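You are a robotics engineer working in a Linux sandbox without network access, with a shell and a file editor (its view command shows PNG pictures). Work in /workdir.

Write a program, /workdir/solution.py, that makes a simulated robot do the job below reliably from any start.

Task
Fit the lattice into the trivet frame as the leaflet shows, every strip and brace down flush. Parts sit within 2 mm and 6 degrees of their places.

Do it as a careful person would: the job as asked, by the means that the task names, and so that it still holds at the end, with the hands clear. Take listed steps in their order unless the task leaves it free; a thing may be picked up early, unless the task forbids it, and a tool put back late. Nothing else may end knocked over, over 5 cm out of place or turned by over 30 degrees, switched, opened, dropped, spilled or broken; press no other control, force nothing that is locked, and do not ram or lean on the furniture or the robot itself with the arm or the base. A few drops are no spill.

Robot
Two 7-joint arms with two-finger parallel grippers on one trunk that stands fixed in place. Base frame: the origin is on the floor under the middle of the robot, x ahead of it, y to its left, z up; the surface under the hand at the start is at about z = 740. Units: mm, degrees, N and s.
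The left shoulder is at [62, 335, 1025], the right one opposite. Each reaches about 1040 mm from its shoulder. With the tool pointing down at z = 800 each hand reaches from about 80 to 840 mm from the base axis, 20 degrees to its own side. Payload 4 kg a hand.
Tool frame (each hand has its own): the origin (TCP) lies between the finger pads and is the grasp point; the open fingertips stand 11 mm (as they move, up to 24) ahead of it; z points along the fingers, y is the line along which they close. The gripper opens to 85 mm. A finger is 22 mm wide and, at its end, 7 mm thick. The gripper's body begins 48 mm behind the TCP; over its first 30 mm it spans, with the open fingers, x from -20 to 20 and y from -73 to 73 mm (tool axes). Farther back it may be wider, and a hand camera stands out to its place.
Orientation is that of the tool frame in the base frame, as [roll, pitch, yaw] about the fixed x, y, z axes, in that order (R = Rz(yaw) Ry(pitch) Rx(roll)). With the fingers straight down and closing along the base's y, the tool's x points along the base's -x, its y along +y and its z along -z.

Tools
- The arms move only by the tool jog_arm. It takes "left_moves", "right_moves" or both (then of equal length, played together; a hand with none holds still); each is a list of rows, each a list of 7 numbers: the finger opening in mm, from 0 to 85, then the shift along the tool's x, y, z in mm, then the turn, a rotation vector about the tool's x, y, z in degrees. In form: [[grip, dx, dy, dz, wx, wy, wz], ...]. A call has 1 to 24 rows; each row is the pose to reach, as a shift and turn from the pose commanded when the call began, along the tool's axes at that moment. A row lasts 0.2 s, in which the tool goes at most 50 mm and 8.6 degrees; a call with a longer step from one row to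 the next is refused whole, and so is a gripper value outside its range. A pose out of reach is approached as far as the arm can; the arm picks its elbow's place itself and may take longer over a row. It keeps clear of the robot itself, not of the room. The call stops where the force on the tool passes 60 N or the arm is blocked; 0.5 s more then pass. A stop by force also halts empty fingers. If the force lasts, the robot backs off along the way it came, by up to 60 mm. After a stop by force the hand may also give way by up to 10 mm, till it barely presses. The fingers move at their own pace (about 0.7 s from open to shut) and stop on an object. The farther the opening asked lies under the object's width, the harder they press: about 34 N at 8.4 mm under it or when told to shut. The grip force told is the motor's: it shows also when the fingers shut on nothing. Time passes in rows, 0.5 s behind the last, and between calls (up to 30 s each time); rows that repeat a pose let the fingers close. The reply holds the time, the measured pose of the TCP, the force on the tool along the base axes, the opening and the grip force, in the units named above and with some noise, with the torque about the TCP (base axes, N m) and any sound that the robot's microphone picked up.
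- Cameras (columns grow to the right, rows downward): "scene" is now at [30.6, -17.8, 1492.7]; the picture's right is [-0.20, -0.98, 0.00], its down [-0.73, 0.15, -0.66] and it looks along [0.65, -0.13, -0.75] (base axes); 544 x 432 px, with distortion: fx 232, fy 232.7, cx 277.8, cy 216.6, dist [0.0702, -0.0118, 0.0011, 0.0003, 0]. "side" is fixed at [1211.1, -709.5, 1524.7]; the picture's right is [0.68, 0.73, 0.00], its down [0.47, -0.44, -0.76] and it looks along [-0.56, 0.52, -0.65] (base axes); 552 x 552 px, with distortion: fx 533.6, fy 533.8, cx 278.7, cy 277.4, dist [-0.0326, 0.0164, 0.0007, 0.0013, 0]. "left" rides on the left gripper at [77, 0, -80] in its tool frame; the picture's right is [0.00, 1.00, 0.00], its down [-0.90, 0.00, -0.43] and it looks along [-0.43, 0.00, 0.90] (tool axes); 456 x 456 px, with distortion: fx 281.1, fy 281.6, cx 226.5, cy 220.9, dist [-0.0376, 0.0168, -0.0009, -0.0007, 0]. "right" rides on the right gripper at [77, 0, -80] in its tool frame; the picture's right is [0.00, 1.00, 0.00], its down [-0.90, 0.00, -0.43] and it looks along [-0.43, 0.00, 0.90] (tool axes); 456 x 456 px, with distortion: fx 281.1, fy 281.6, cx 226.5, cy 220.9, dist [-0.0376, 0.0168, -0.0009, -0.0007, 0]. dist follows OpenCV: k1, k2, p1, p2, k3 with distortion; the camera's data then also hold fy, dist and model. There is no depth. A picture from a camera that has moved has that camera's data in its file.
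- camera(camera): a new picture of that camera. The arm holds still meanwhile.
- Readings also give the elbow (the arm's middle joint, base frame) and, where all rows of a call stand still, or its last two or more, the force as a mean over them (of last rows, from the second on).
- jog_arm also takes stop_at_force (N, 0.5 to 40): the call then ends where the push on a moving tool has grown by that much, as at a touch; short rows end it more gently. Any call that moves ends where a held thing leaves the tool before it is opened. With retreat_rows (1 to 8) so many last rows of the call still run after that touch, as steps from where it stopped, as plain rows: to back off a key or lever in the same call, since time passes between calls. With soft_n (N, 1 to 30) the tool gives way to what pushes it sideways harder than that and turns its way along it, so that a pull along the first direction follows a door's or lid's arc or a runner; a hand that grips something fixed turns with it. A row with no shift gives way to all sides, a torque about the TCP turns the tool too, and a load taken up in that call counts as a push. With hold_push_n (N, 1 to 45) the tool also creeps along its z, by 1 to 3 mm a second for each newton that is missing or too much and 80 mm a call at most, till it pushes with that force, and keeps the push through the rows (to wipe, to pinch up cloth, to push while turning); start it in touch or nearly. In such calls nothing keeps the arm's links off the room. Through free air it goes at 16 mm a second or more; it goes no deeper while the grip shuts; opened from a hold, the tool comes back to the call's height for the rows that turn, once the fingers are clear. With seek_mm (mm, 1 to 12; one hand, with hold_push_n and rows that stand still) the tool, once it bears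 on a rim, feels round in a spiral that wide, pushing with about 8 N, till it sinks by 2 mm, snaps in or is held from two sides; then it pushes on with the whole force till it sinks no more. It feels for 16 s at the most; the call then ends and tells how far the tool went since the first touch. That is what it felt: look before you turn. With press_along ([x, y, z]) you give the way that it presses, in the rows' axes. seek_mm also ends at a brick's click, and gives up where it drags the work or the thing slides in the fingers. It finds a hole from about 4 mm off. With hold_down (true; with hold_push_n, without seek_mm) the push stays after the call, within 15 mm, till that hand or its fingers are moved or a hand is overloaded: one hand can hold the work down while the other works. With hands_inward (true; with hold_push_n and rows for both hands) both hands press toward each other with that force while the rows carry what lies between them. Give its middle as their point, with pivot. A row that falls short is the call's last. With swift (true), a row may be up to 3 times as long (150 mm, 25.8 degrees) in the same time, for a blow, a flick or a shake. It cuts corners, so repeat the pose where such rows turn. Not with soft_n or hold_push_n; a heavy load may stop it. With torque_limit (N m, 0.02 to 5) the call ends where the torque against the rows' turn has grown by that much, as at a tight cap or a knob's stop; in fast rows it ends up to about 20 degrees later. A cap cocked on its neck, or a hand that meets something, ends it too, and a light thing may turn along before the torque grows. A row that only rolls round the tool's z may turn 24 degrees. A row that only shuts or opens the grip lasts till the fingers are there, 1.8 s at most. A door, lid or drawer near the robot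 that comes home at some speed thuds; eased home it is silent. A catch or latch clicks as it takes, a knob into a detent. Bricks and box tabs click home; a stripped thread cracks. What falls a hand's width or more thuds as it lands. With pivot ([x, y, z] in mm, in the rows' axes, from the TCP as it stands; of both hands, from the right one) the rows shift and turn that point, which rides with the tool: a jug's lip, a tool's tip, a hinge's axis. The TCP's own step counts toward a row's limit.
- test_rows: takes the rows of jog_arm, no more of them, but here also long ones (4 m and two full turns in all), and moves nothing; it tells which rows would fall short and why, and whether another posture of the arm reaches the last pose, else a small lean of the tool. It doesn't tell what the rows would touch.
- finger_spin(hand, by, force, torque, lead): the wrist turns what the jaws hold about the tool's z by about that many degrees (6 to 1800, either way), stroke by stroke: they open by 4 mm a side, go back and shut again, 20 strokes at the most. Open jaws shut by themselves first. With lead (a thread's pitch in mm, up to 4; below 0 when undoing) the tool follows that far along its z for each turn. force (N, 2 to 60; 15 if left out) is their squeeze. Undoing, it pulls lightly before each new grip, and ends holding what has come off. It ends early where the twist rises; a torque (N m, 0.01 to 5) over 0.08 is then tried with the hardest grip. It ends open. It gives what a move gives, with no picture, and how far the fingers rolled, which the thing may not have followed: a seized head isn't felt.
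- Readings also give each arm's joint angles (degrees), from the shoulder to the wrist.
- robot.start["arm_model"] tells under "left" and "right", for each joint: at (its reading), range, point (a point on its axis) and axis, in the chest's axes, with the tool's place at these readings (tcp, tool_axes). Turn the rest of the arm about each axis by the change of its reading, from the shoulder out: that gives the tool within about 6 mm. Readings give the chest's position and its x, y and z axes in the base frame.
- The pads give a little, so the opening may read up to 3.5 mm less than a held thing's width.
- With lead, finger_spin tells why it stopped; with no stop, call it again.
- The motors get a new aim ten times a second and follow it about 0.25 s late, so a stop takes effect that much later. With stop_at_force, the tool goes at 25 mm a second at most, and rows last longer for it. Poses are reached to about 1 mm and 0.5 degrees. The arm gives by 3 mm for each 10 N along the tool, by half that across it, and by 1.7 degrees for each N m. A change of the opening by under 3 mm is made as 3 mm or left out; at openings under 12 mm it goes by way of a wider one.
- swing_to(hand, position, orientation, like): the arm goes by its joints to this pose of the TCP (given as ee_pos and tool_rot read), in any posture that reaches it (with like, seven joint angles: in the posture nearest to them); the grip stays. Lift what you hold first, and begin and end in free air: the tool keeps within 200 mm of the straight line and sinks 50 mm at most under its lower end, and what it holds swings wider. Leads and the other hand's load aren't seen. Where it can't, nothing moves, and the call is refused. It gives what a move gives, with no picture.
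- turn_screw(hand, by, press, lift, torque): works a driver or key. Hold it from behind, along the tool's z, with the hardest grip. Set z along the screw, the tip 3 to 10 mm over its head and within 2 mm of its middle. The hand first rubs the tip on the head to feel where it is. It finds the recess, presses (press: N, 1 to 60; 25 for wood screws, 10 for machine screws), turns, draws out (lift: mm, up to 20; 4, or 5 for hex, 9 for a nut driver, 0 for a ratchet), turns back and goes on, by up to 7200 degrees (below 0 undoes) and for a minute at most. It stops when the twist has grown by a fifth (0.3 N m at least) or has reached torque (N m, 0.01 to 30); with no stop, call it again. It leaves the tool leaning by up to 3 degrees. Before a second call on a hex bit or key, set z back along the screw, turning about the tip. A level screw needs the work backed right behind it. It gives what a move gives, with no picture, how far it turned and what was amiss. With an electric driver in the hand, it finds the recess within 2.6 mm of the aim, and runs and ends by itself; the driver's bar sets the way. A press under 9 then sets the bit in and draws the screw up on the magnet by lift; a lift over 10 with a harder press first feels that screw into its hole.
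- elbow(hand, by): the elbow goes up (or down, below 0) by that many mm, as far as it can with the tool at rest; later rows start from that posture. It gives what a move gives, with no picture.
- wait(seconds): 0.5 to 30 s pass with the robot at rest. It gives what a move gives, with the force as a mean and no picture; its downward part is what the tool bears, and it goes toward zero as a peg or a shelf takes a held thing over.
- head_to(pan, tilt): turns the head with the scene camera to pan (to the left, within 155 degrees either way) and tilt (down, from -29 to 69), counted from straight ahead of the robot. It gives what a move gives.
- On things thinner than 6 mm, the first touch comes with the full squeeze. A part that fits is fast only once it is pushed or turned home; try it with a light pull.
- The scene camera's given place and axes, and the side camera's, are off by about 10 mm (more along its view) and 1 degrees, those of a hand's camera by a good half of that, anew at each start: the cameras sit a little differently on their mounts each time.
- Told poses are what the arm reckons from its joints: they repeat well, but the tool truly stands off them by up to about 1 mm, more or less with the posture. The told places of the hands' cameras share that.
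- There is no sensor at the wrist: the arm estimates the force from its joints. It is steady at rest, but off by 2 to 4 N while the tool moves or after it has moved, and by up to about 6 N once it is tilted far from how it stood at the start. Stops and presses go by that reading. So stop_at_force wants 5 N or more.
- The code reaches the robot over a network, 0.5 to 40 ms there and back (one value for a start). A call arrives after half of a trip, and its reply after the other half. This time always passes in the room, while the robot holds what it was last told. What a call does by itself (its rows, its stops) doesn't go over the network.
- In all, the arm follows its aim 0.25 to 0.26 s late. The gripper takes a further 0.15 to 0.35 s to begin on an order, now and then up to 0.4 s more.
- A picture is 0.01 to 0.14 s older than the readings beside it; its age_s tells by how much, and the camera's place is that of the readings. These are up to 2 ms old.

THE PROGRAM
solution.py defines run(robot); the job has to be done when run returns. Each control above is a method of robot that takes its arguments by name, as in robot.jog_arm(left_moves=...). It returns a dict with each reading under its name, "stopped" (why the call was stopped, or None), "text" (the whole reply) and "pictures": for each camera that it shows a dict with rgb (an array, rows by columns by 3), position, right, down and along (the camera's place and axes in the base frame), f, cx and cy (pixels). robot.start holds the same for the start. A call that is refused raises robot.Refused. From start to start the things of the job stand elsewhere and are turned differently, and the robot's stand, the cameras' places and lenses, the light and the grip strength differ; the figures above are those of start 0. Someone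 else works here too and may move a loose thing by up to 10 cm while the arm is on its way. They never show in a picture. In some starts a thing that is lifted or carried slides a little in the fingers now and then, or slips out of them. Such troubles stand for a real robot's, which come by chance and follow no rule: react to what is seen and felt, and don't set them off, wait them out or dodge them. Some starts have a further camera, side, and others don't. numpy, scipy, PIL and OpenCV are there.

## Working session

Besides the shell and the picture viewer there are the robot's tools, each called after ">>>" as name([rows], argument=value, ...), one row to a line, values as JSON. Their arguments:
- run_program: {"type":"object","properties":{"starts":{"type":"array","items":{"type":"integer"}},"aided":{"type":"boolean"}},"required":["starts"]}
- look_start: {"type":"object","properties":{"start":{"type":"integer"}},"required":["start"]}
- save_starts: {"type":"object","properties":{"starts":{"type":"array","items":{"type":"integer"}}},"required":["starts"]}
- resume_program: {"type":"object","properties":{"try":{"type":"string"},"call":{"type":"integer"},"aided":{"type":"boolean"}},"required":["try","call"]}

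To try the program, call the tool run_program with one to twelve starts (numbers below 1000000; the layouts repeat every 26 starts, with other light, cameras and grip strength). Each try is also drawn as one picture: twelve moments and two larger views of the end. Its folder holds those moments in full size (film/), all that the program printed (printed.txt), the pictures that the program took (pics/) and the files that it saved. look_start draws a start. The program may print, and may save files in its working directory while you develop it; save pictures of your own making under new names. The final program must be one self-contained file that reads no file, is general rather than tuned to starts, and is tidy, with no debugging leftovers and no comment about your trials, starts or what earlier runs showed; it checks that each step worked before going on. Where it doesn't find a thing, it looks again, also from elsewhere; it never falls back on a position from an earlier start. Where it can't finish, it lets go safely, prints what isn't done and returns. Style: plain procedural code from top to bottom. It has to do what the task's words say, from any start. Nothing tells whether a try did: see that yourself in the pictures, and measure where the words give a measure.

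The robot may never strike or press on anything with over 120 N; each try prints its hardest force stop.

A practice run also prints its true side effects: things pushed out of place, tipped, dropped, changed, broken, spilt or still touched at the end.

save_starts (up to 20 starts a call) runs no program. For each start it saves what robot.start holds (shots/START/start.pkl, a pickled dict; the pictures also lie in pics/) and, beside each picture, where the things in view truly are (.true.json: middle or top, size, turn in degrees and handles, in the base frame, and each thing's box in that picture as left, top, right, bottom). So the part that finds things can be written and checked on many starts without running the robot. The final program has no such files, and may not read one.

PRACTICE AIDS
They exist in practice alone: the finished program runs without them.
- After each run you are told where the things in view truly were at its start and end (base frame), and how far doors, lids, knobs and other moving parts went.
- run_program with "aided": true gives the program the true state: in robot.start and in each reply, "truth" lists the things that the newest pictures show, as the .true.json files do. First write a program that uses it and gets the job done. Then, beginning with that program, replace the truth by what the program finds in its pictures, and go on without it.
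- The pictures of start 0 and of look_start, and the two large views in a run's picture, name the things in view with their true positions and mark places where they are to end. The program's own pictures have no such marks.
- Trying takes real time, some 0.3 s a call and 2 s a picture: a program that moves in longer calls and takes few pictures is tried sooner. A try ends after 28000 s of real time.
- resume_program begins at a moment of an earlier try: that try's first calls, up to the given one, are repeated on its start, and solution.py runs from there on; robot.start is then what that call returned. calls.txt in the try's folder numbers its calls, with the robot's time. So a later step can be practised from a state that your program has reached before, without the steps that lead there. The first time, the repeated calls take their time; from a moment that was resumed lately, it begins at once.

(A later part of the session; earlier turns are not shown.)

View /workdir/v.png

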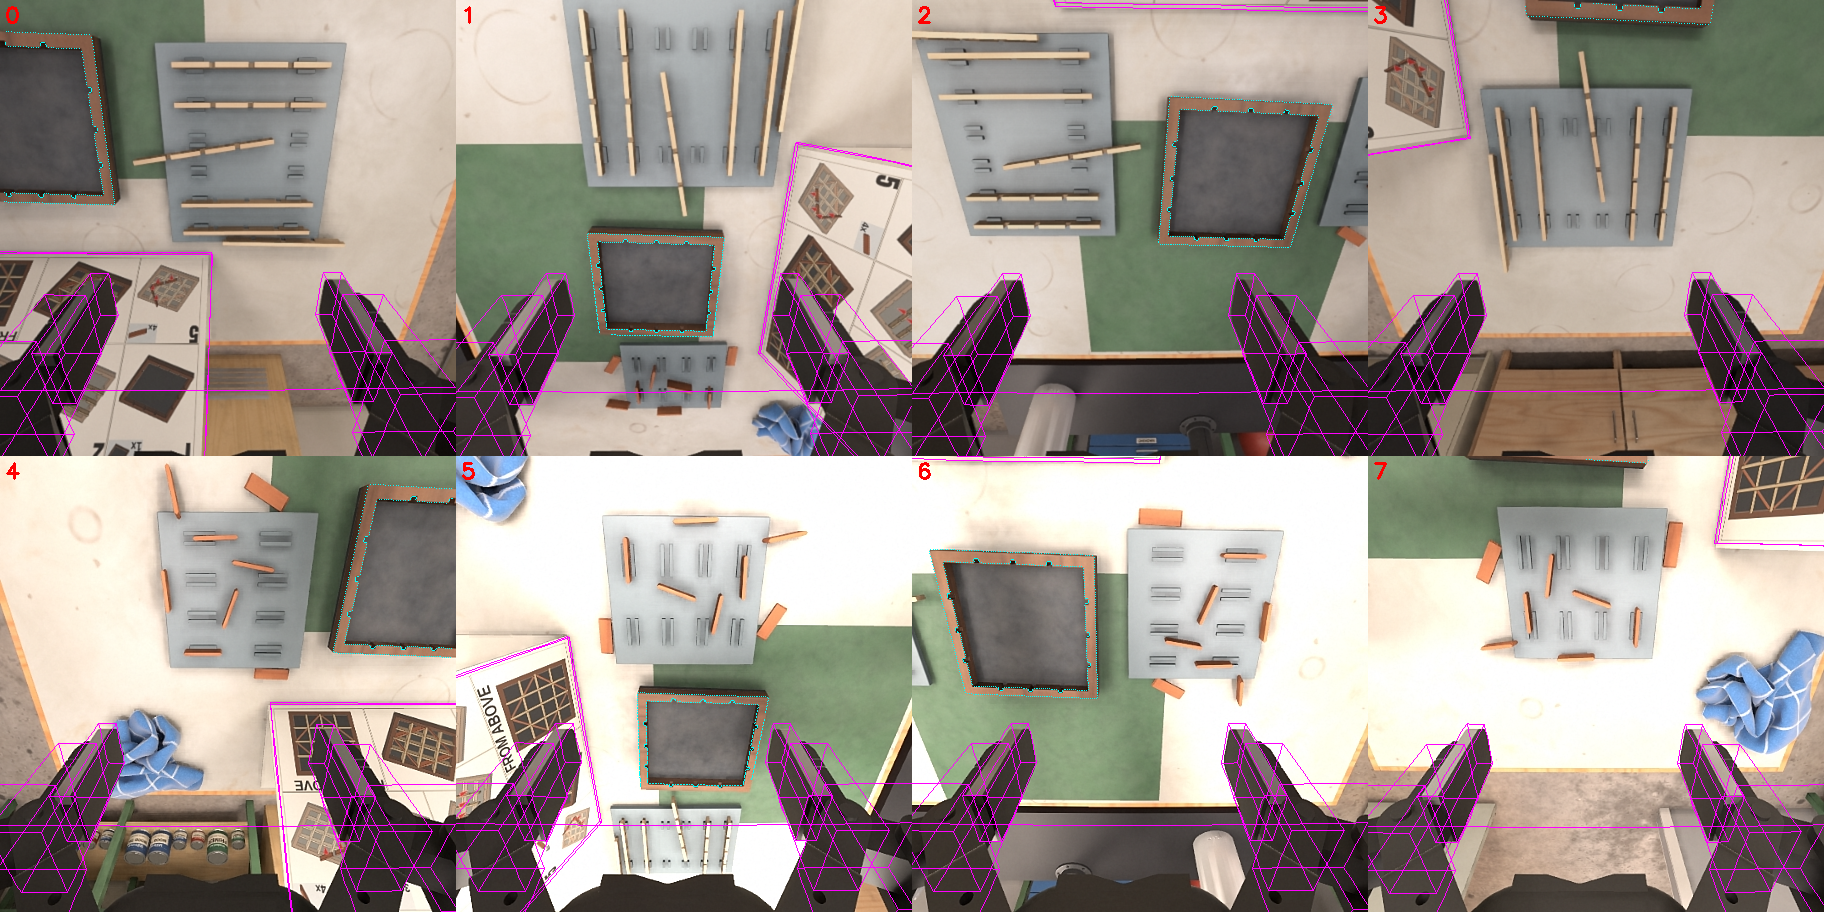

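```bash
cd /workdir; ls; ls dev runs; wc -l dev/*.py; cat dev/a_geo.py; nproc; free -g
```

```text
base0.py
dev
lib_dev.py
m0.png
m1.png
m2.png
pics
runs
shots
solution.py
start0
v.png
v2.png
dev:
a_geo.py
b_arm.py
c_vis.py
dbg.py
g0.py
m1.py
off.py
t1.py
t2.py
t3.py
x1.py

runs:
003_start0
004_start0
005_start0
006_start14
006_start4
  233 dev/a_geo.py
  211 dev/b_arm.py
  307 dev/c_vis.py
   13 dev/dbg.py
   39 dev/g0.py
   38 dev/m1.py
   33 dev/off.py
    9 dev/t1.py
   10 dev/t2.py
    9 dev/t3.py
   19 dev/x1.py
  921 total
"""Fit the lattice into the trivet frame: three bearers, three cross strips, eight braces.

Units are mm, degrees and N. Poses are 4 x 4 matrices in the base frame. A part's own axes are
x along its length, y across its thickness and z up as it sits in the frame. The frame's own x
runs along the bearers, and its origin lies on the bench under its middle.
"""
from types import SimpleNamespace as Thing

import cv2
import numpy as np
from numpy.linalg import inv, norm
from scipy.optimize import least_squares
from scipy.spatial.transform import Rotation

HANDS = ("left", "right")
OTHER = {"left": "right", "right": "left"}
SIDE = {"left": 1, "right": -1}
UP = np.array([0.0, 0.0, 1.0])
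BENCH = 740.0
RIM = 28.0
PITCH = 46.0
NOTCH = 6.4
HALF = {"bearer": np.array([93.5, 3.0, 9.0]),
        "cross": np.array([93.5, 3.0, 9.0]),
        "brace": np.array([28.0, 2.5, 9.0])}


# ---------------------------------------------------------------- poses and boxes

def pose(shift=(0, 0, 0), turn=(0, 0, 0)):
    """Pose, or array of poses, from a shift and a rotation vector."""
    shift, turn = np.broadcast_arrays(np.asarray(shift, float), np.asarray(turn, float))
    T = np.zeros(shift.shape[:-1] + (4, 4))
    R = Rotation.from_rotvec(np.radians(turn).reshape(-1, 3)).as_matrix()
    T[..., :3, :3] = R.reshape(T.shape[:-2] + (3, 3))
    T[..., :3, 3] = shift
    T[..., 3, 3] = 1
    return T


def axes_pose(x, y, z, origin):
    x, y, z, origin = np.broadcast_arrays(x, y, z, origin)
    T = np.zeros(x.shape[:-1] + (4, 4))
    T[..., :3, :] = np.stack([x, y, z, origin], -1)
    T[..., 3, 3] = 1
    return T


def offset(A, B):
    """Shift and rotation vector that lead from A to B, in A's axes."""
    D = inv(A) @ B
    turn = Rotation.from_matrix(D[..., :3, :3].reshape(-1, 3, 3)).as_rotvec(degrees=True)
    return np.concatenate([D[..., :3, 3], turn.reshape(D.shape[:-2] + (3,))], -1)


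def nudged(T, step):
    return T @ pose(step[..., :3], step[..., 3:])


def raised(T, height):
    return pose(np.multiply.outer(height, UP)) @ T


def apply(T, points):
    return np.asarray(points, float) @ T[:3, :3].T + T[:3, 3]


def unit(v):
    return v / np.maximum(norm(v, axis=-1, keepdims=True), 1e-9)


def dot(a, b):
    return (a * b).sum(-1)


def grid(*values):
    """All combinations of the given values, one per row."""
    return np.stack(np.meshgrid(*values, indexing="ij"), -1).reshape(-1, len(values)).astype(float)


def boxes(*spans):
    """Boxes from (x0, x1, y0, y1, z0, z1). Each is five rows: three axes, middle, half sizes."""
    spans = np.array(spans, float).reshape(-1, 3, 2)
    B = np.zeros((len(spans), 5, 3))
    B[:, :3] = np.eye(3)
    B[:, 3] = spans.mean(2)
    B[:, 4] = np.abs(spans[..., 1] - spans[..., 0]) / 2
    return B


def placed(T, B):
    """The boxes B carried by a pose, or by each of an array of poses."""
    out = np.empty(T.shape[:-2] + B.shape)
    out[..., :4, :] = B[:, :4] @ np.swapaxes(T[..., None, :3, :3], -1, -2)
    out[..., 3, :] += T[..., None, :3, 3]
    out[..., 4, :] = B[:, 4]
    return out


def grown(B, margin):
    B = B.copy()
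    B[..., 4, :] += margin
    return B


def clearance(A, B, enough=8.0):
    """Gap, up to `enough`, between the boxes B and each of the sets of boxes A; below 0 they overlap."""
    out = np.full(len(A), enough)
    for first in range(0, len(A) if len(B) else 0, 200):
        some = A[first:first + 200]
        apart = some[:, :, None, 3] - B[:, 3]
        outside = np.maximum(np.abs(np.einsum("knmj,mij->knmi", apart, B[:, :3])) - B[:, 4], 0)
        k, n, m = np.nonzero(norm(outside, axis=-1) < norm(some[:, :, 4], axis=-1)[..., None] + enough)
        a, b = some[k, n], B[m]
        skew = np.cross(a[:, :3, None], b[:, None, :3]).reshape(-1, 9, 3)
        axes = np.concatenate([a[:, :3], b[:, :3], skew], 1)
        gaps = np.abs(axes @ apart[k, n, m][..., None])
        for box in (a, b):
            gaps -= np.abs(axes @ box[:, :3].transpose(0, 2, 1)) @ box[:, 4, :, None]
        length = norm(axes, axis=-1)
        gaps = np.where(length > 1e-3, gaps[..., 0] / np.maximum(length, 1e-3), -np.inf)
        np.minimum.at(out, first + k, gaps.max(1, initial=-np.inf))
    return out


def hidden(eye, points, B):
    """Which points lie behind or in one of the boxes, seen from `eye`."""
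    out = np.zeros(len(points), bool)
    if len(points) == 0 or len(B) == 0:
        return out
    rays = (points - eye).astype(np.float32)
    middle = unit(rays.mean(0))
    spread = np.arccos(np.clip((unit(rays) @ middle).min(), -1, 1))
    away = norm(B[:, 3] - eye, axis=1)
    size = np.arcsin(np.minimum(norm(B[:, 4], axis=1) / away, 1))
    size[size > 1.57] = np.pi
    for box in B[np.arccos(np.clip(unit(B[:, 3] - eye) @ middle, -1, 1)) < spread + size]:
        start = (box[:3] @ (eye - box[3])).astype(np.float32)[:, None]
        speed = box[:3].astype(np.float32) @ rays.T + np.float32(1e-6)
        half = np.copysign(box[4].astype(np.float32)[:, None], speed)
        enter, leave = ((-half - start) / speed).max(0), ((half - start) / speed).min(0)
        out |= (enter < leave) & (enter < 1) & (leave > 0)
    return out


# ---------------------------------------------------------------- shapes of the things

def edge_samples(a, b, normals, widths, spacing):
    """Rows of point, direction, the two faces' normals and their widths, along the edge a-b."""
    length = norm(b - a)
    count = max(1, int(length / spacing))
    inset = min(1.0, length / 4)
    along = inset + (length - 2 * inset) * (np.arange(count) + 0.5) / count
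    rest = np.concatenate([unit(b - a), *normals, widths])
    return np.hstack([a + along[:, None] * unit(b - a), np.tile(rest, (count, 1))])


def prism_edges(outline, axis, low, high, spacing, top_only=False):
    """Edge samples of an anticlockwise outline that is drawn out from low to high along an axis."""
    basis = np.roll(np.eye(3), -axis - 1, 0)
    corners = np.array(outline, float) @ basis[:2]
    along = basis[2]
    sides = np.roll(corners, -1, 0) - corners
    normals, lengths = unit(np.cross(sides, along)), norm(sides, axis=1)
    rows = []
    for i, corner in enumerate(corners):
        for level, sign in ((high, 1),) if top_only else ((high, 1), (low, -1)):
            a = corner + level * along
            widths = (high - low, 6.0 if axis == 2 else 18.0)
            short = spacing / 2 if lengths[i] < 20 else spacing
            rows.append(edge_samples(a, a + sides[i], (normals[i], sign * along), widths, short))
        if not top_only and np.cross(sides[i - 1], sides[i]) @ along > 0:
            rows.append(edge_samples(corner + low * along, corner + high * along,
                                     (normals[i - 1], normals[i]), (lengths[i - 1], lengths[i]), spacing / 2))
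    return np.vstack(rows)


def notched(start, end, level, depth):
    """Corners of a side that runs from start to end and has the three notches."""
    way = np.sign(end - start)
    corners = [(start, level)]
    for middle in way * PITCH * np.array([-1, 0, 1]):
        a, b = middle - way * NOTCH / 2, middle + way * NOTCH / 2
        corners += [(a, level), (a, level + depth), (b, level + depth), (b, level)]
    return corners + [(end, level)]


def between_notches(half):
    cuts = [-half] + [k * PITCH + s * NOTCH / 2 for k in (-1, 0, 1) for s in (-1, 1)] + [half]
    return list(zip(cuts[::2], cuts[1::2]))


def rectangle(x, y):
    return [(x, -y), (x, y), (-x, y), (-x, -y)]


# The leaflet's origin is the middle of its lower edge and it faces along x; its sheet leans back.
LEAFLET_FACE = pose(turn=(0, 62, 0)) @ pose(turn=(0, 0, 90))


def build_shapes():
    end, thick, high = HALF["bearer"]
    shoulder = 88.7
    bearer = [(-end, -high), (end, -high)] + notched(end, -end, high, -high)
    cross = notched(-shoulder, shoulder, -high, high) + [
        (shoulder, 0), (end, 0), (end, high), (-end, high), (-end, 0), (-shoulder, 0)]
    tip, web, _ = HALF["brace"]
    brace = [(tip, 0), (tip - web, web), (web - tip, web), (-tip, 0), (web - tip, -web), (tip - web, -web)]
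    wall = notched(89, -89, -89, -5)[:-1]
    opening = [corner for q in range(4) for corner in apply(pose(turn=(0, 0, -90 * q)), np.c_[wall, np.zeros(len(wall))])[:, :2]]
    point = web / np.sqrt(2)
    points = placed(pose([(tip - web, 0, 0), (web - tip, 0, 0)], (0, 0, 45)), boxes((-point, point, -point, point, -high, high)))
    return {
        "bearer": {"edges": prism_edges([(z, x) for x, z in bearer[::-1]], 1, -thick, thick, 3.0),
                   "solid": boxes((-end, end, -thick, thick, -high, 0),
                                  *[(a, b, -thick, thick, -high, high) for a, b in between_notches(end)])},
        "cross": {"edges": prism_edges([(z, x) for x, z in cross[::-1]], 1, -thick, thick, 3.0),
                  "solid": boxes((-end, end, -thick, thick, 0, high),
                                 *[(a, b, -thick, thick, -high, high) for a, b in between_notches(shoulder)])},
        "brace": {"edges": prism_edges(brace, 2, -high, high, 2.0),
                  "solid": np.vstack([boxes((web - tip, tip - web, -web, web, -high, high)), points[:, 0]])},
        "frame": {"edges": np.vstack([prism_edges(rectangle(103, 103), 2, 0, RIM, 3.0, True),
                                      prism_edges(opening, 2, 10, RIM, 3.0, True)]),
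                  "solid": boxes((94, 103, -103, 103, 0, RIM), (-103, -94, -103, 103, 0, RIM),
                                 (-103, 103, 94, 103, 0, RIM), (-103, 103, -103, -94, 0, RIM),
                                 (-103, 103, -103, 103, 0, 10))},
        "leaflet": {"solid": np.vstack([placed(LEAFLET_FACE, boxes((-210, 210, 0, 297, -5, 0))),
                                        placed(LEAFLET_FACE, boxes((-130, 130, 0, 150, -90, 0))),
                                        boxes((-195, -60, -210, 210, 0, 180))])},
    }


SHAPES = build_shapes()
2
               total        used        free      shared  buff/cache   available
Mem:               3           0           3           0           0           3
Swap:              0           0           0
```

```bash
cd /workdir; cat dev/b_arm.py
```

```text
# ---------------------------------------------------------------- the hands and arms

UPPER_ARM, FOREARM, WRIST = 420.8, 314.4, 309.5
LONGEST = 724.0
SWIVEL = np.radians(20.0)


def fingertip(opening):
    """How far the fingertips stand ahead of the TCP."""
    return np.sqrt(57.5 ** 2 - (opening / 2 - 5.6) ** 2) - 33.1


def finger_boxes(opening):
    h, tip = opening / 2, fingertip(opening)
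    spans = []
    for s in (-1, 1):
        spans += [(-11, 11, s * h, s * (h + 7.5), tip - 38, tip),
                  (-14, 14, s * (h + 1), s * (h + 15), tip - 52, tip - 17),
                  (-20, 20, s * (h + 1), s * (h + 33), tip - 72, tip - 42)]
    return boxes(*spans)


def hand_boxes(opening):
    body = boxes((-22, 22, -73, 73, -98, -45), (-46, 46, -46, 46, -WRIST - 40, -88),
                 (40, 85, -48, 48, -205, -160), (40, 108, -25, 25, -125, -81))
    return np.vstack([finger_boxes(opening), body])


def tool_pose(job, hand):
    turn = Rotation.from_euler("xyz", job.read[hand + "_tool_rot"], degrees=True)
    return pose(job.read[hand + "_ee_pos"], turn.as_rotvec(degrees=True))


def arm_points(job, hand, T):
    """Shoulder, elbow and wrist for tool poses T, with the elbow up and swung out a little."""
    shoulder = job.shoulder[hand]
    wrist = T[..., :3, 3] - WRIST * T[..., :3, 2]
    span = np.minimum(norm(wrist - shoulder, axis=-1, keepdims=True), UPPER_ARM + FOREARM - 0.5)
    along = unit(wrist - shoulder)
    left = unit(np.cross(UP, along))
    bend = np.cos(SWIVEL) * np.cross(along, left) + SIDE[hand] * np.sin(SWIVEL) * left
    foot = (UPPER_ARM ** 2 - FOREARM ** 2 + span ** 2) / (2 * span)
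    return shoulder, shoulder + foot * along + np.sqrt(np.maximum(UPPER_ARM ** 2 - foot ** 2, 0)) * bend, wrist


def posture(job, hand, T):
    """Shoulder-to-wrist distance and the three wrist angles that tool poses T ask for."""
    shoulder, elbow, wrist = arm_points(job, hand, T)
    forearm, z = unit(wrist - elbow), T[..., :3, 2]
    elbow_axis = unit(np.cross(elbow - shoulder, forearm))
    wrist_axis = unit(np.cross(forearm, z))
    roll = np.arctan2(dot(np.cross(elbow_axis, wrist_axis), forearm), dot(elbow_axis, wrist_axis))
    bend = np.arccos(np.clip(dot(forearm, z), -1, 1))
    twist = np.arctan2(dot(wrist_axis, -T[..., :3, 0]), dot(wrist_axis, -T[..., :3, 1]))
    return norm(wrist - shoulder, axis=-1), np.degrees(roll), np.degrees(bend), np.degrees(twist)


def room_in_joints(job, hand, T, most_twist=152.0):
    """How far the arm stays from its limits and its stretched postures; below 0 T is not to be used."""
    span, roll, bend, twist = posture(job, hand, T)
    return np.min([LONGEST - span, (span - 330) / 3, 110 - np.abs(roll), bend - 20, 108 - bend, most_twist - np.abs(twist)], 0)


def arm_boxes(job, hand, T, opening):
    """Boxes round the hand, the forearm and what the hand holds, for an array of tool poses."""
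    carried = hand_boxes(opening)
    if job.held[hand]:
        carried = np.vstack([carried, part_box(job.held[hand])])
    _, elbow, wrist = arm_points(job, hand, T)
    z = unit(wrist - elbow)
    y = unit(np.cross(UP, z))
    forearm = placed(axes_pose(np.cross(y, z), y, z, elbow), boxes((-50, 50, -50, 50, -50, FOREARM + 40)))
    return np.concatenate([placed(T, carried), forearm], -3)


def part_box(part):
    return placed(part.pose, boxes(np.outer(HALF[part.kind], (-1, 1))))


def surroundings(job, hand, but=()):
    """Boxes of all that `hand` must not touch, leaving out the parts in `but`."""
    other = OTHER[hand]
    B = [boxes((-500, 1500, -1500, 1500, 0, job.bench)),
         grown(arm_boxes(job, other, tool_pose(job, other), job.opening[other]), 12)]
    if job.leaflet is not None:
        B.append(grown(placed(job.leaflet, SHAPES["leaflet"]["solid"]), 14))
    return np.vstack(B + [small_things(job, but)])


def small_things(job, but=()):
    B = [placed(board.pose, SHAPES[board.kind]["solid"]) for board in job.boards]
    B += [part_box(part) for part in job.loose if not any(part is skip for skip in but)]
    if job.frame is not None:
        B.append(placed(job.frame, SHAPES["frame"]["solid"]))
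        B += [part_box(Thing(kind=slot.kind, pose=job.frame @ slot.pose)) for slot in job.slots if slot.filled]
    return np.vstack(B + [boxes()])


# ---------------------------------------------------------------- moving

class Trouble(Exception):
    """A step did not work out; the text says which."""


def take_readings(job, reply):
    job.read.update({name: value for name, value in reply.items() if name != "pictures"})


def jog(job, hand, poses, **options):
    """Leads the tool through the poses, one row each. Returns why it was stopped, if it was."""
    poses = list(poses)
    start = tool_pose(job, hand)
    while poses:
        some, poses = poses[:24], poses[24:]
        rows = [[float(job.opening[hand])] + row for row in offset(start, np.array(some)).tolist()]
        try:
            reply = job.robot.jog_arm(**{hand + "_moves": rows}, **options)
        except job.robot.Refused as refusal:
            raise Trouble(f"the {hand} arm refused a move: {refusal}")
        take_readings(job, reply)
        if reply["stopped"]:
            return reply["stopped"]
        start = some[-1]
    return None


def line(A, B, step=30.0, turn=6.0):
    """Poses from just after A to B, at most `step` and `turn` apart."""
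    way = offset(A, B)
    count = int(max(norm(way[:3]) / step, norm(way[3:]) / turn)) + 1
    return list(nudged(A, np.outer(np.arange(1, count + 1) / count, way)))


def slide(job, hand, goal, step=30.0, **options):
    """Straight move to `goal` that ends at rest."""
    return jog(job, hand, line(tool_pose(job, hand), goal, step) + [goal], **options)


def set_opening(job, hand, opening):
    job.opening[hand] = opening
    jog(job, hand, [tool_pose(job, hand)] * 2)
    return job.read[hand + "_grip_width"]


def from_stance(stance):
    """Tool poses from rows of x, y, z, lean (a level rotation vector) and heading."""
    none = np.zeros(stance.shape[:-1] + (1,))
    lean = pose(stance[..., :3], np.concatenate([stance[..., 3:5], none], -1))
    return lean @ pose(turn=np.concatenate([none, none, stance[..., 5:]], -1)) @ pose(turn=(180, 0, 0))


def to_stance(T):
    lean = unit(np.cross(-UP, T[:3, 2])) * np.degrees(np.arccos(np.clip(-T[2, 2], -1, 1)))
    x = pose(turn=-lean)[:3, :3] @ T[:3, 0]
    return np.r_[T[:3, 3], lean[:2], np.degrees(np.arctan2(x[1], x[0]))]


def route(stances):
    """Tool poses, a row's length apart, along straight legs between stances."""
    legs = []
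    for a, b in zip(stances, stances[1:]):
        count = int(max(norm(b[:3] - a[:3]) / 32, norm(b[3:] - a[3:]) / 7)) + 1
        legs.append(a + np.outer(np.arange(1, count + 1) / count, b - a))
    return from_stance(np.vstack(legs))


def plan_route(job, hand, goal):
    """The shortest found way to `goal` that keeps within the joints' ranges and clear of everything."""
    start = tool_pose(job, hand)
    ends = np.array([start, goal])
    opening = max(job.opening[hand], job.read[hand + "_grip_width"])
    things = surroundings(job, hand)
    least_gap = min(10.0, clearance(arm_boxes(job, hand, ends, opening), things, 12.0).min() - 1)
    least_room = min(0.0, room_in_joints(job, hand, ends, 360).min()) - 4
    wound = SIDE[hand] * job.read[hand + "_joint angles"][6]
    a, b = to_stance(start), to_stance(goal)
    headings = b[5] + 360 * np.array([-1, 0, 1])
    choices = []
    for heading in headings[np.abs(headings - a[5]) < 380]:
        end = np.r_[b[:5], heading]
        choices.append([a, end])
        for trial in range(150):
            detour = np.r_[job.random.normal(0, (70, 70, 60)), 0, 0, 0] * (0.3 + trial / 100) + (0, 0, 30, 0, 0, 0)
            shares = ((0.5,), (0.15, 0.85), (0.0, 1.0))[trial % 3]
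            vias = [a + share * (end - a) + detour for share in shares]
            for via in vias:
                via[3:5] *= job.random.choice((1.0, 0.5, 0.0))
            choices.append([a, *vias, end])
    choices.sort(key=lambda stances: norm(np.diff(stances, axis=0) * (1, 1, 1, 3, 3, 2), axis=1).sum())
    for stances in choices:
        poses = route(stances)
        twist = np.unwrap(np.r_[wound, posture(job, hand, poses)[3]], period=360)
        if abs(twist[-1]) > 175 or np.abs(twist).max() > max(165, abs(twist[1]) + 3):
            continue
        if room_in_joints(job, hand, poses, 360).min() < least_room:
            continue
        if clearance(arm_boxes(job, hand, poses, opening), things, 12.0).min() >= least_gap:
            return poses
    return None


def travel(job, hand, goal):
    poses = plan_route(job, hand, goal)
    if poses is None:
        raise Trouble(f"no clear way for the {hand} hand")
    stopped = jog(job, hand, list(poses) + [goal])
    miss = offset(goal, tool_pose(job, hand))
    if stopped or norm(miss[:3]) > 6 or norm(miss[3:]) > 3:
        raise Trouble(f"the {hand} hand did not arrive: {stopped}")
```

```bash
cd /workdir; cat dev/c_vis.py
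```

```text
# ---------------------------------------------------------------- pictures and edge fitting

def look(job, hand):
    """A new picture from a hand's camera, with all that is needed to measure in it."""
    picture = job.robot.camera(camera=hand)["pictures"][hand]
    axes = np.stack([picture["right"], picture["down"], picture["along"]], 1)
    other = OTHER[hand]
    tool = tool_pose(job, hand)
    return Thing(hand=hand, picture=picture, tool=tool,
                 told=pose(picture["position"], Rotation.from_matrix(axes).as_rotvec(degrees=True)),
                 image=cv2.GaussianBlur(picture["rgb"].astype(np.float32), (0, 0), 0.7),
                 fingers=placed(tool, hand_boxes(job.read[hand + "_grip_width"])[:7]),
                 other_arm=arm_boxes(job, other, tool_pose(job, other), job.read[other + "_grip_width"]))


def camera_pose(job, view):
    return view.told @ job.mount[view.hand]


def pixels(view, Q):
    """Pixels of points that are given in the camera's axes."""
    p = view.picture
    depth = np.maximum(Q[..., 2], 1e-3)
    x, y = Q[..., 0] / depth, Q[..., 1] / depth
    k1, k2, p1, p2, k3 = (float(k) for k in p["dist"])
    r = np.minimum(x * x + y * y, 2.0)
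    stretch = 1 + r * (k1 + r * (k2 + r * k3))
    return np.stack([p["cx"] + p["f"] * (x * stretch + 2 * p1 * x * y + p2 * (r + 2 * x * x)),
                     p["cy"] + p["fy"] * (y * stretch + 2 * p2 * x * y + p1 * (r + 2 * y * y))], -1)


def in_sight(job, view, points, blockers=None, border=3):
    """Pixels of base-frame points, and which of the points the view shows."""
    camera = camera_pose(job, view)
    at = pixels(view, apply(inv(camera), points))
    shown = ((at > border) & (at < np.array(view.image.shape[1::-1]) - 1 - border)).all(-1)
    B = [grown(view.fingers, job.mount_doubt), grown(view.other_arm, job.mount_doubt)]
    if job.leaflet is not None:
        B.append(placed(job.leaflet, SHAPES["leaflet"]["solid"]))
    if blockers is not None:
        B.append(blockers)
    shown[shown] = ~hidden(camera[:3, 3], points[shown], np.vstack(B))
    return at, shown


def sample(image, at):
    """The image's values at an array of pixels."""
    flat = at.reshape(-1, 2).astype(np.float32)
    padded = np.resize(flat, (len(flat) // 512 + 1, 512, 2))
    values = cv2.remap(image, padded, None, cv2.INTER_LINEAR, borderMode=cv2.BORDER_REPLICATE)
    return values.reshape((-1,) + image.shape[2:])[:len(flat)].reshape(at.shape[:-1] + image.shape[2:])


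def seen_edges(job, view, shape, T, blockers=None):
    """The edge samples of a shape at T that the view shows as clean steps."""
    edges = shape["edges"]
    camera = camera_pose(job, view)
    sight = apply(inv(T), camera[:3, 3]) - edges[:, :3]
    distance = norm(sight, axis=1)
    facing = np.stack([dot(sight, edges[:, 6:9]), dot(sight, edges[:, 9:12])], 1) / distance[:, None]
    width = facing * edges[:, 12:14] * view.picture["f"] / distance[:, None]
    clean = (width.max(1) > 2.0) & (norm(np.cross(sight, edges[:, 3:6]), axis=1) > 0.25 * distance)
    edges, width = edges[clean], width[clean]
    B = placed(T, grown(shape["solid"], -0.2))
    points = apply(T, edges[:, :3])
    shown = in_sight(job, view, points, B if blockers is None else np.vstack([B, blockers]))[1]
    edges, width = edges[shown], width[shown].min(1)
    return Thing(view=view, eye=inv(camera), points=edges[:, :3], along=edges[:, 3:6],
                 outward=edges[:, 6:9] + edges[:, 9:12], outline=width < 1.5,
                 weight=np.where((width > 0.3) & (width < 3.0), 0.25, 1.0))


def edge_geometry(seen, T):
    """Pixels, outward normals and pixel shifts per unit of pose change for seen edge samples."""
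    M = seen.eye @ T
    at = pixels(seen.view, apply(M, seen.points))
    shifts = np.stack([pixels(seen.view, apply(M, seen.points + 0.1 * axis)) - at for axis in np.eye(3)], -1) * 10
    tangent = unit((shifts @ seen.along[..., None])[..., 0])
    normal = tangent[:, ::-1] * (1, -1)
    normal *= np.where(dot(normal, (shifts @ seen.outward[..., None])[..., 0]) < 0, -1, 1)[:, None]
    per_mm = (normal[:, None] @ shifts)[:, 0]
    return at, normal, np.hstack([per_mm, np.radians(np.cross(seen.points, per_mm))])


def across(image, at, normal, steps):
    """The image along each normal, averaged a little along the edge."""
    middle = at[:, None] + normal[:, None] * steps[:, None]
    tangent = normal[:, None, ::-1] * (1, -1)
    return sum(sample(image, middle + k * tangent) for k in (-1, 0, 1)) / 3


def step_strength(profile, span):
    """How much of an edge there is, from 0 to 1, between samples that lie `span` apart."""
    logs = np.log(profile[..., :3] + 25)
    change = norm(logs[:, span:] - logs[:, :-span], axis=-1)
    return change / (change + 0.15)


def search_pose(job, views, shape, T, spread, blockers=None):
    """The pose near T, within about `spread`, at which the shape's edges best meet the pictures'."""
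    spread = np.array(spread, float)
    gains, slopes = [], []
    steps = np.arange(-30.0, 31.0)
    for view in views:
        seen = seen_edges(job, view, shape, T, blockers)
        if len(seen.points) > 5:
            some = np.linspace(0, len(seen.points) - 1, min(len(seen.points), 900 // len(views))).astype(int)
            at, normal, slope = (values[some] for values in edge_geometry(seen, T))
            gains.append(step_strength(across(view.image, at, normal, np.r_[-31, steps, 31]), 2))
            slopes.append(slope)
    if not gains:
        return T
    gain, slope = np.vstack(gains), np.vstack(slopes)
    gain[:, [0, -1]] = 0.2
    rows = np.arange(len(gain)) * len(steps)
    middle, scatter = np.zeros(6), np.diag(spread ** 2)
    for _ in range(8):
        tries = job.random.multivariate_normal(middle, scatter, 400)
        blur = max(0.3, 0.25 * np.std((tries - middle) @ slope.T))
        smooth = cv2.GaussianBlur(gain, (2 * int(3 * blur) + 3, 1), blur).ravel()
        index = np.clip(tries @ slope.T + 30.5, 0, 60).astype(int)
        scores = smooth[index + rows].mean(1) - 0.002 * ((tries / spread) ** 2).sum(1)
        best = tries[np.argsort(-scores)[:25]]
        middle, scatter = best.mean(0), 1.3 * np.cov(best.T) + 0.05 * scatter
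    return nudged(T, middle)


def edge_offsets(seen, T, reach):
    """How far, in pixels, the picture's edge lies from each sample; with its contrast and the pose's slopes."""
    at, normal, slope = edge_geometry(seen, T)
    steps = np.arange(-reach - 1, reach + 1.1, 0.5)
    profile = across(seen.view.image, at, normal, steps)
    change = norm(profile[:, 2:] - profile[:, :-2], axis=-1)
    before, here, after, steps = change[:, :-2], change[:, 1:-1], change[:, 2:], steps[2:-2]
    peaks = np.where((here >= before) & (here > after), here, 0) * np.exp(-0.5 * (steps / reach) ** 2)
    pick = np.arange(len(at)), peaks.argmax(1)
    fraction = 0.25 * (before - after)[pick] / np.minimum((before - 2 * here + after)[pick], -1e-6)
    contrast = np.where(peaks[pick] > 0, here[pick], 0)
    return steps[pick[1]] + np.clip(fraction, -0.5, 0.5), contrast, slope


def fit_pose(job, views, shape, T, doubt, blockers=None, about=None, reaches=(3, 2, 1.5, 1.5)):
    """Fits a shape's edges to the views, from T on. `doubt` tells how far off `about` (or T) may be."""
    about = T if about is None else about
    prior = 1 / np.array(doubt, float) ** 2
    seens = [seen_edges(job, view, shape, T, blockers) for view in views]
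    seens = [seen for seen in seens if len(seen.points) > 5]
    if not seens:
        return Thing(pose=T, support=0.0, count=0, firmness=np.diag(prior))
    trust = np.concatenate([seen.weight for seen in seens])
    for reach in reaches:
        miss, contrast, slope = (np.concatenate(c) for c in zip(*[edge_offsets(seen, T, reach) for seen in seens]))
        drift, step = offset(about, T), np.zeros(6)
        for _ in range(4):
            left = miss - slope @ step
            weight = trust * contrast ** 2 / (contrast ** 2 + 60) / (1 + (3 * left / reach) ** 2) ** 2
            firmness = slope.T @ (weight[:, None] * slope) + np.diag(prior)
            step = np.linalg.solve(firmness, slope.T @ (weight * miss) - prior * drift)
        T = nudged(T, step)
    good = (np.abs(miss - slope @ step) < 0.8) & (contrast > 5)
    return Thing(pose=T, support=np.average(good, weights=trust), count=len(good), firmness=firmness)


# ---------------------------------------------------------------- finding the large things

AREA = np.array([[330.0, -660.0], [960.0, 660.0]])


def tint(view, weights):
    """A mix of the logarithms of red, green and blue, for each pixel."""
    return np.log(view.image + 20) @ np.array(weights, np.float32)


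def area_points(cell, height):
    x, y = (np.arange(low, high, cell) for low, high in AREA.T)
    return grid(x, y, [height]), (len(x), len(y))


def top_view(job, views, images, height, cell):
    """Mean of the views' images on a level plane over the work area, and where any of them shows it."""
    points, size = area_points(cell, height)
    total, count = np.zeros(len(points), np.float32), np.zeros(len(points), np.float32)
    for view, image in zip(views, images):
        at, shown = in_sight(job, view, points)
        total[shown] += sample(image, at[shown])
        count += shown
    return (total / np.maximum(count, 1)).reshape(size), (count > 0).astype(np.float32).reshape(size)


def find_rectangle(job, values, shown, cell, half, band, turns):
    """Level pose at which a rim of width `band` round a rectangle stands out most in a top view."""
    size = int((norm(half) + 20) / cell)
    around = grid(*[np.arange(-size, size + 1) * cell] * 2, [0])
    best = (-np.inf, None)
    for turn in turns:
        local = apply(pose(turn=(0, 0, -turn)), around)[:, :2].reshape(2 * size + 1, -1, 2)
        beyond = np.abs(local) - half
        depth = -beyond.max(-1)
        rim = (depth > 0) & (depth < band)
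        beside = (depth > -14) & (depth < band + 14) & ~rim
        score = 0
        for side in (beyond[..., 0] > beyond[..., 1], beyond[..., 0] <= beyond[..., 1]):
            means, cover = [], 1
            for region in (rim & side, beside & side):
                kernel = region.astype(np.float32) / region.sum()
                share = cv2.filter2D(shown, -1, kernel, borderType=cv2.BORDER_CONSTANT)
                means.append(cv2.filter2D(values, -1, kernel, borderType=cv2.BORDER_CONSTANT) / (share + 1e-3))
                cover = np.minimum(cover, share)
            score = score + np.sqrt(np.maximum((means[0] - means[1]) * np.clip(2.5 * cover - 0.75, 0, 1), 0)) / 2
        if score.max() ** 2 > best[0]:
            cells = np.array(np.unravel_index(score.argmax(), score.shape))
            best = (score.max() ** 2, pose(np.r_[AREA[0] + cell * cells, job.bench], (0, 0, turn)))
    return best


def find_frame(job, views):
    """Pose of the frame, but for quarter turns, from its reddish rim; None if it isn't in the views."""
    redness = [np.clip(tint(view, (1, -1, 0)), -0.1, 0.45) for view in views]
    values, shown = top_view(job, views, redness, job.bench + RIM, 4.0)
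    score, T = find_rectangle(job, values, shown, 4.0, (103, 103), 14, np.arange(-45, 45, 4))
    if score < 0.06:
        return None
    T = search_pose(job, views, SHAPES["frame"], T, (3, 3, job.mount_doubt, 0.5, 0.5, 1.5))
    fit = fit_pose(job, views, SHAPES["frame"], T, (9, 9, job.mount_doubt, 2, 2, 4))
    return fit if fit.support > 0.6 and fit.count > 200 else None


def solve_mounts(job, views, fits):
    """Sets the cameras' true places on the hands and the frame's pose from fits of the frame in single views."""
    seen = [inv(camera_pose(job, view)) @ fit.pose for view, fit in zip(views, fits)]
    arm_doubt = np.diag(np.array([0.4, 0.4, 0.4, 0.06, 0.06, 0.06]) ** 2)
    weights = [np.linalg.cholesky(inv(inv(fit.firmness) + arm_doubt)).T for fit in fits]
    level = pose(np.r_[fits[0].pose[:2, 3], BENCH], (0, 0, heading(fits[0].pose)))

    def unpack(x):
        return {"left": nudged(np.eye(4), x[:6]), "right": nudged(np.eye(4), x[6:12])}, nudged(level, x[12:])

    def misses(x):
        mount, frame = unpack(x)
        rows = [x[:12] / np.tile((10, 10, 15, 1.5, 1.5, 1.5), 2), x[14:17] / (2.0, 0.05, 0.05)]
        for view, M, weight in zip(views, seen, weights):
            miss = offset(frame, view.told @ mount[view.hand] @ M)
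            rows.append(weight @ miss)
        return np.concatenate(rows)

    solved = least_squares(misses, np.zeros(18), loss="soft_l1", f_scale=2.0)
    job.mount, frame = unpack(solved.x)
    job.bench = frame[2, 3]
    job.frame = pose(frame[:3, 3], (0, 0, heading(frame)))
    return np.abs(solved.fun[15:]).reshape(-1, 6).max(1)


def heading(T):
    return np.degrees(np.arctan2(T[1, 0], T[0, 0]))


def find_leaflet(job, views):
    """Pose of the leaflet, which stands facing the frame, from the dark pictures on its sheet."""
    spots = np.array([(-150, 194, 34, 1.0), (-49, 193, 34, 0.45), (52, 193, 34, 0.45), (153, 193, 34, 0.45),
                      (-148, 58, 34, 0.4), (-21, 72, 54, 1.0), (131, 66, 58, 1.0)])
    sheet = grid(np.arange(-198, 199, 18), np.arange(12, 240, 18), [0])
    inside = spots[:, 2] - norm(sheet[:, None, :2] - spots[:, :2], axis=-1)
    ink = (np.clip(0.5 + inside / 16, 0, 1) * spots[:, 3]).max(1)
    sheet = apply(LEAFLET_FACE, sheet)
    darkness = [cv2.GaussianBlur(-tint(view, (0, 1, 0)), (0, 0), 3.0) for view in views]

    def stands(rows):
        turn = pose(job.frame[:3, 3], rows[:, 2:] * UP)
        return turn @ pose(np.c_[-rows[:, 0], rows[:, 1], np.zeros(len(rows))])

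    def likeness(rows, some):
        T = stands(rows).astype(np.float32)
        points = sheet[some].astype(np.float32) @ T[:, :3, :3].transpose(0, 2, 1) + T[:, None, :3, 3]
        total, count = np.zeros((2,) + points.shape[:2], np.float32)
        for view, dark in zip(views, darkness):
            eye = inv(camera_pose(job, view)).astype(np.float32)
            at = pixels(view, points @ eye[:3, :3].T + eye[:3, 3])
            shown = sample(open_pixels(job, view), at) > 0.99
            total += shown * sample(dark, at)
            count += shown
        weight = np.minimum(count, 2)
        share = weight / (weight.sum(1, keepdims=True) + 1e-3)
        a, b = (v - dot(v, share)[:, None] for v in (total / np.maximum(count, 1), ink[some]))
        match = dot(a * b, share) / np.sqrt((dot(a * a, share) + 0.02) * (dot(b * b, share) + 0.01))
        return match * np.sqrt(np.minimum((count > 0).mean(1) / 0.5, 1))

    rows = grid(np.arange(110, 460, 16), np.arange(-250, 251, 20), np.arange(0, 360, 6))
    scores = np.concatenate([likeness(some, slice(0, None, 3)) for some in np.array_split(rows, 12)])
    for scale in (1.0, 0.5, 0.25):
        rows = np.repeat(rows[np.argsort(-scores)[:20]], 60, 0)
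        rows += job.random.normal(0, scale * np.array([8, 14, 3]), rows.shape)
        scores = likeness(rows, slice(None))
    return (stands(rows)[scores.argmax()] if scores.max() > 0.6 else None), scores.max()


def open_pixels(job, view):
    """1 where the picture shows the room, 0 on its border and where the hand's own fingers are."""
    height, width = view.image.shape[:2]
    p, camera = view.picture, camera_pose(job, view)
    at = grid(np.arange(2, height, 4), np.arange(2, width, 4))
    rays = np.c_[(at[:, 1] - p["cx"]) / p["f"], (at[:, 0] - p["cy"]) / p["fy"], np.ones(len(at))]
    free = ~hidden(camera[:3, 3], apply(camera, 300 * rays), grown(view.fingers, job.mount_doubt + 1))
    free = cv2.resize(free.reshape(len(range(2, height, 4)), -1).astype(np.float32), (width, height))
    free[[0, -1]] = free[:, [0, -1]] = 0
    return free
```

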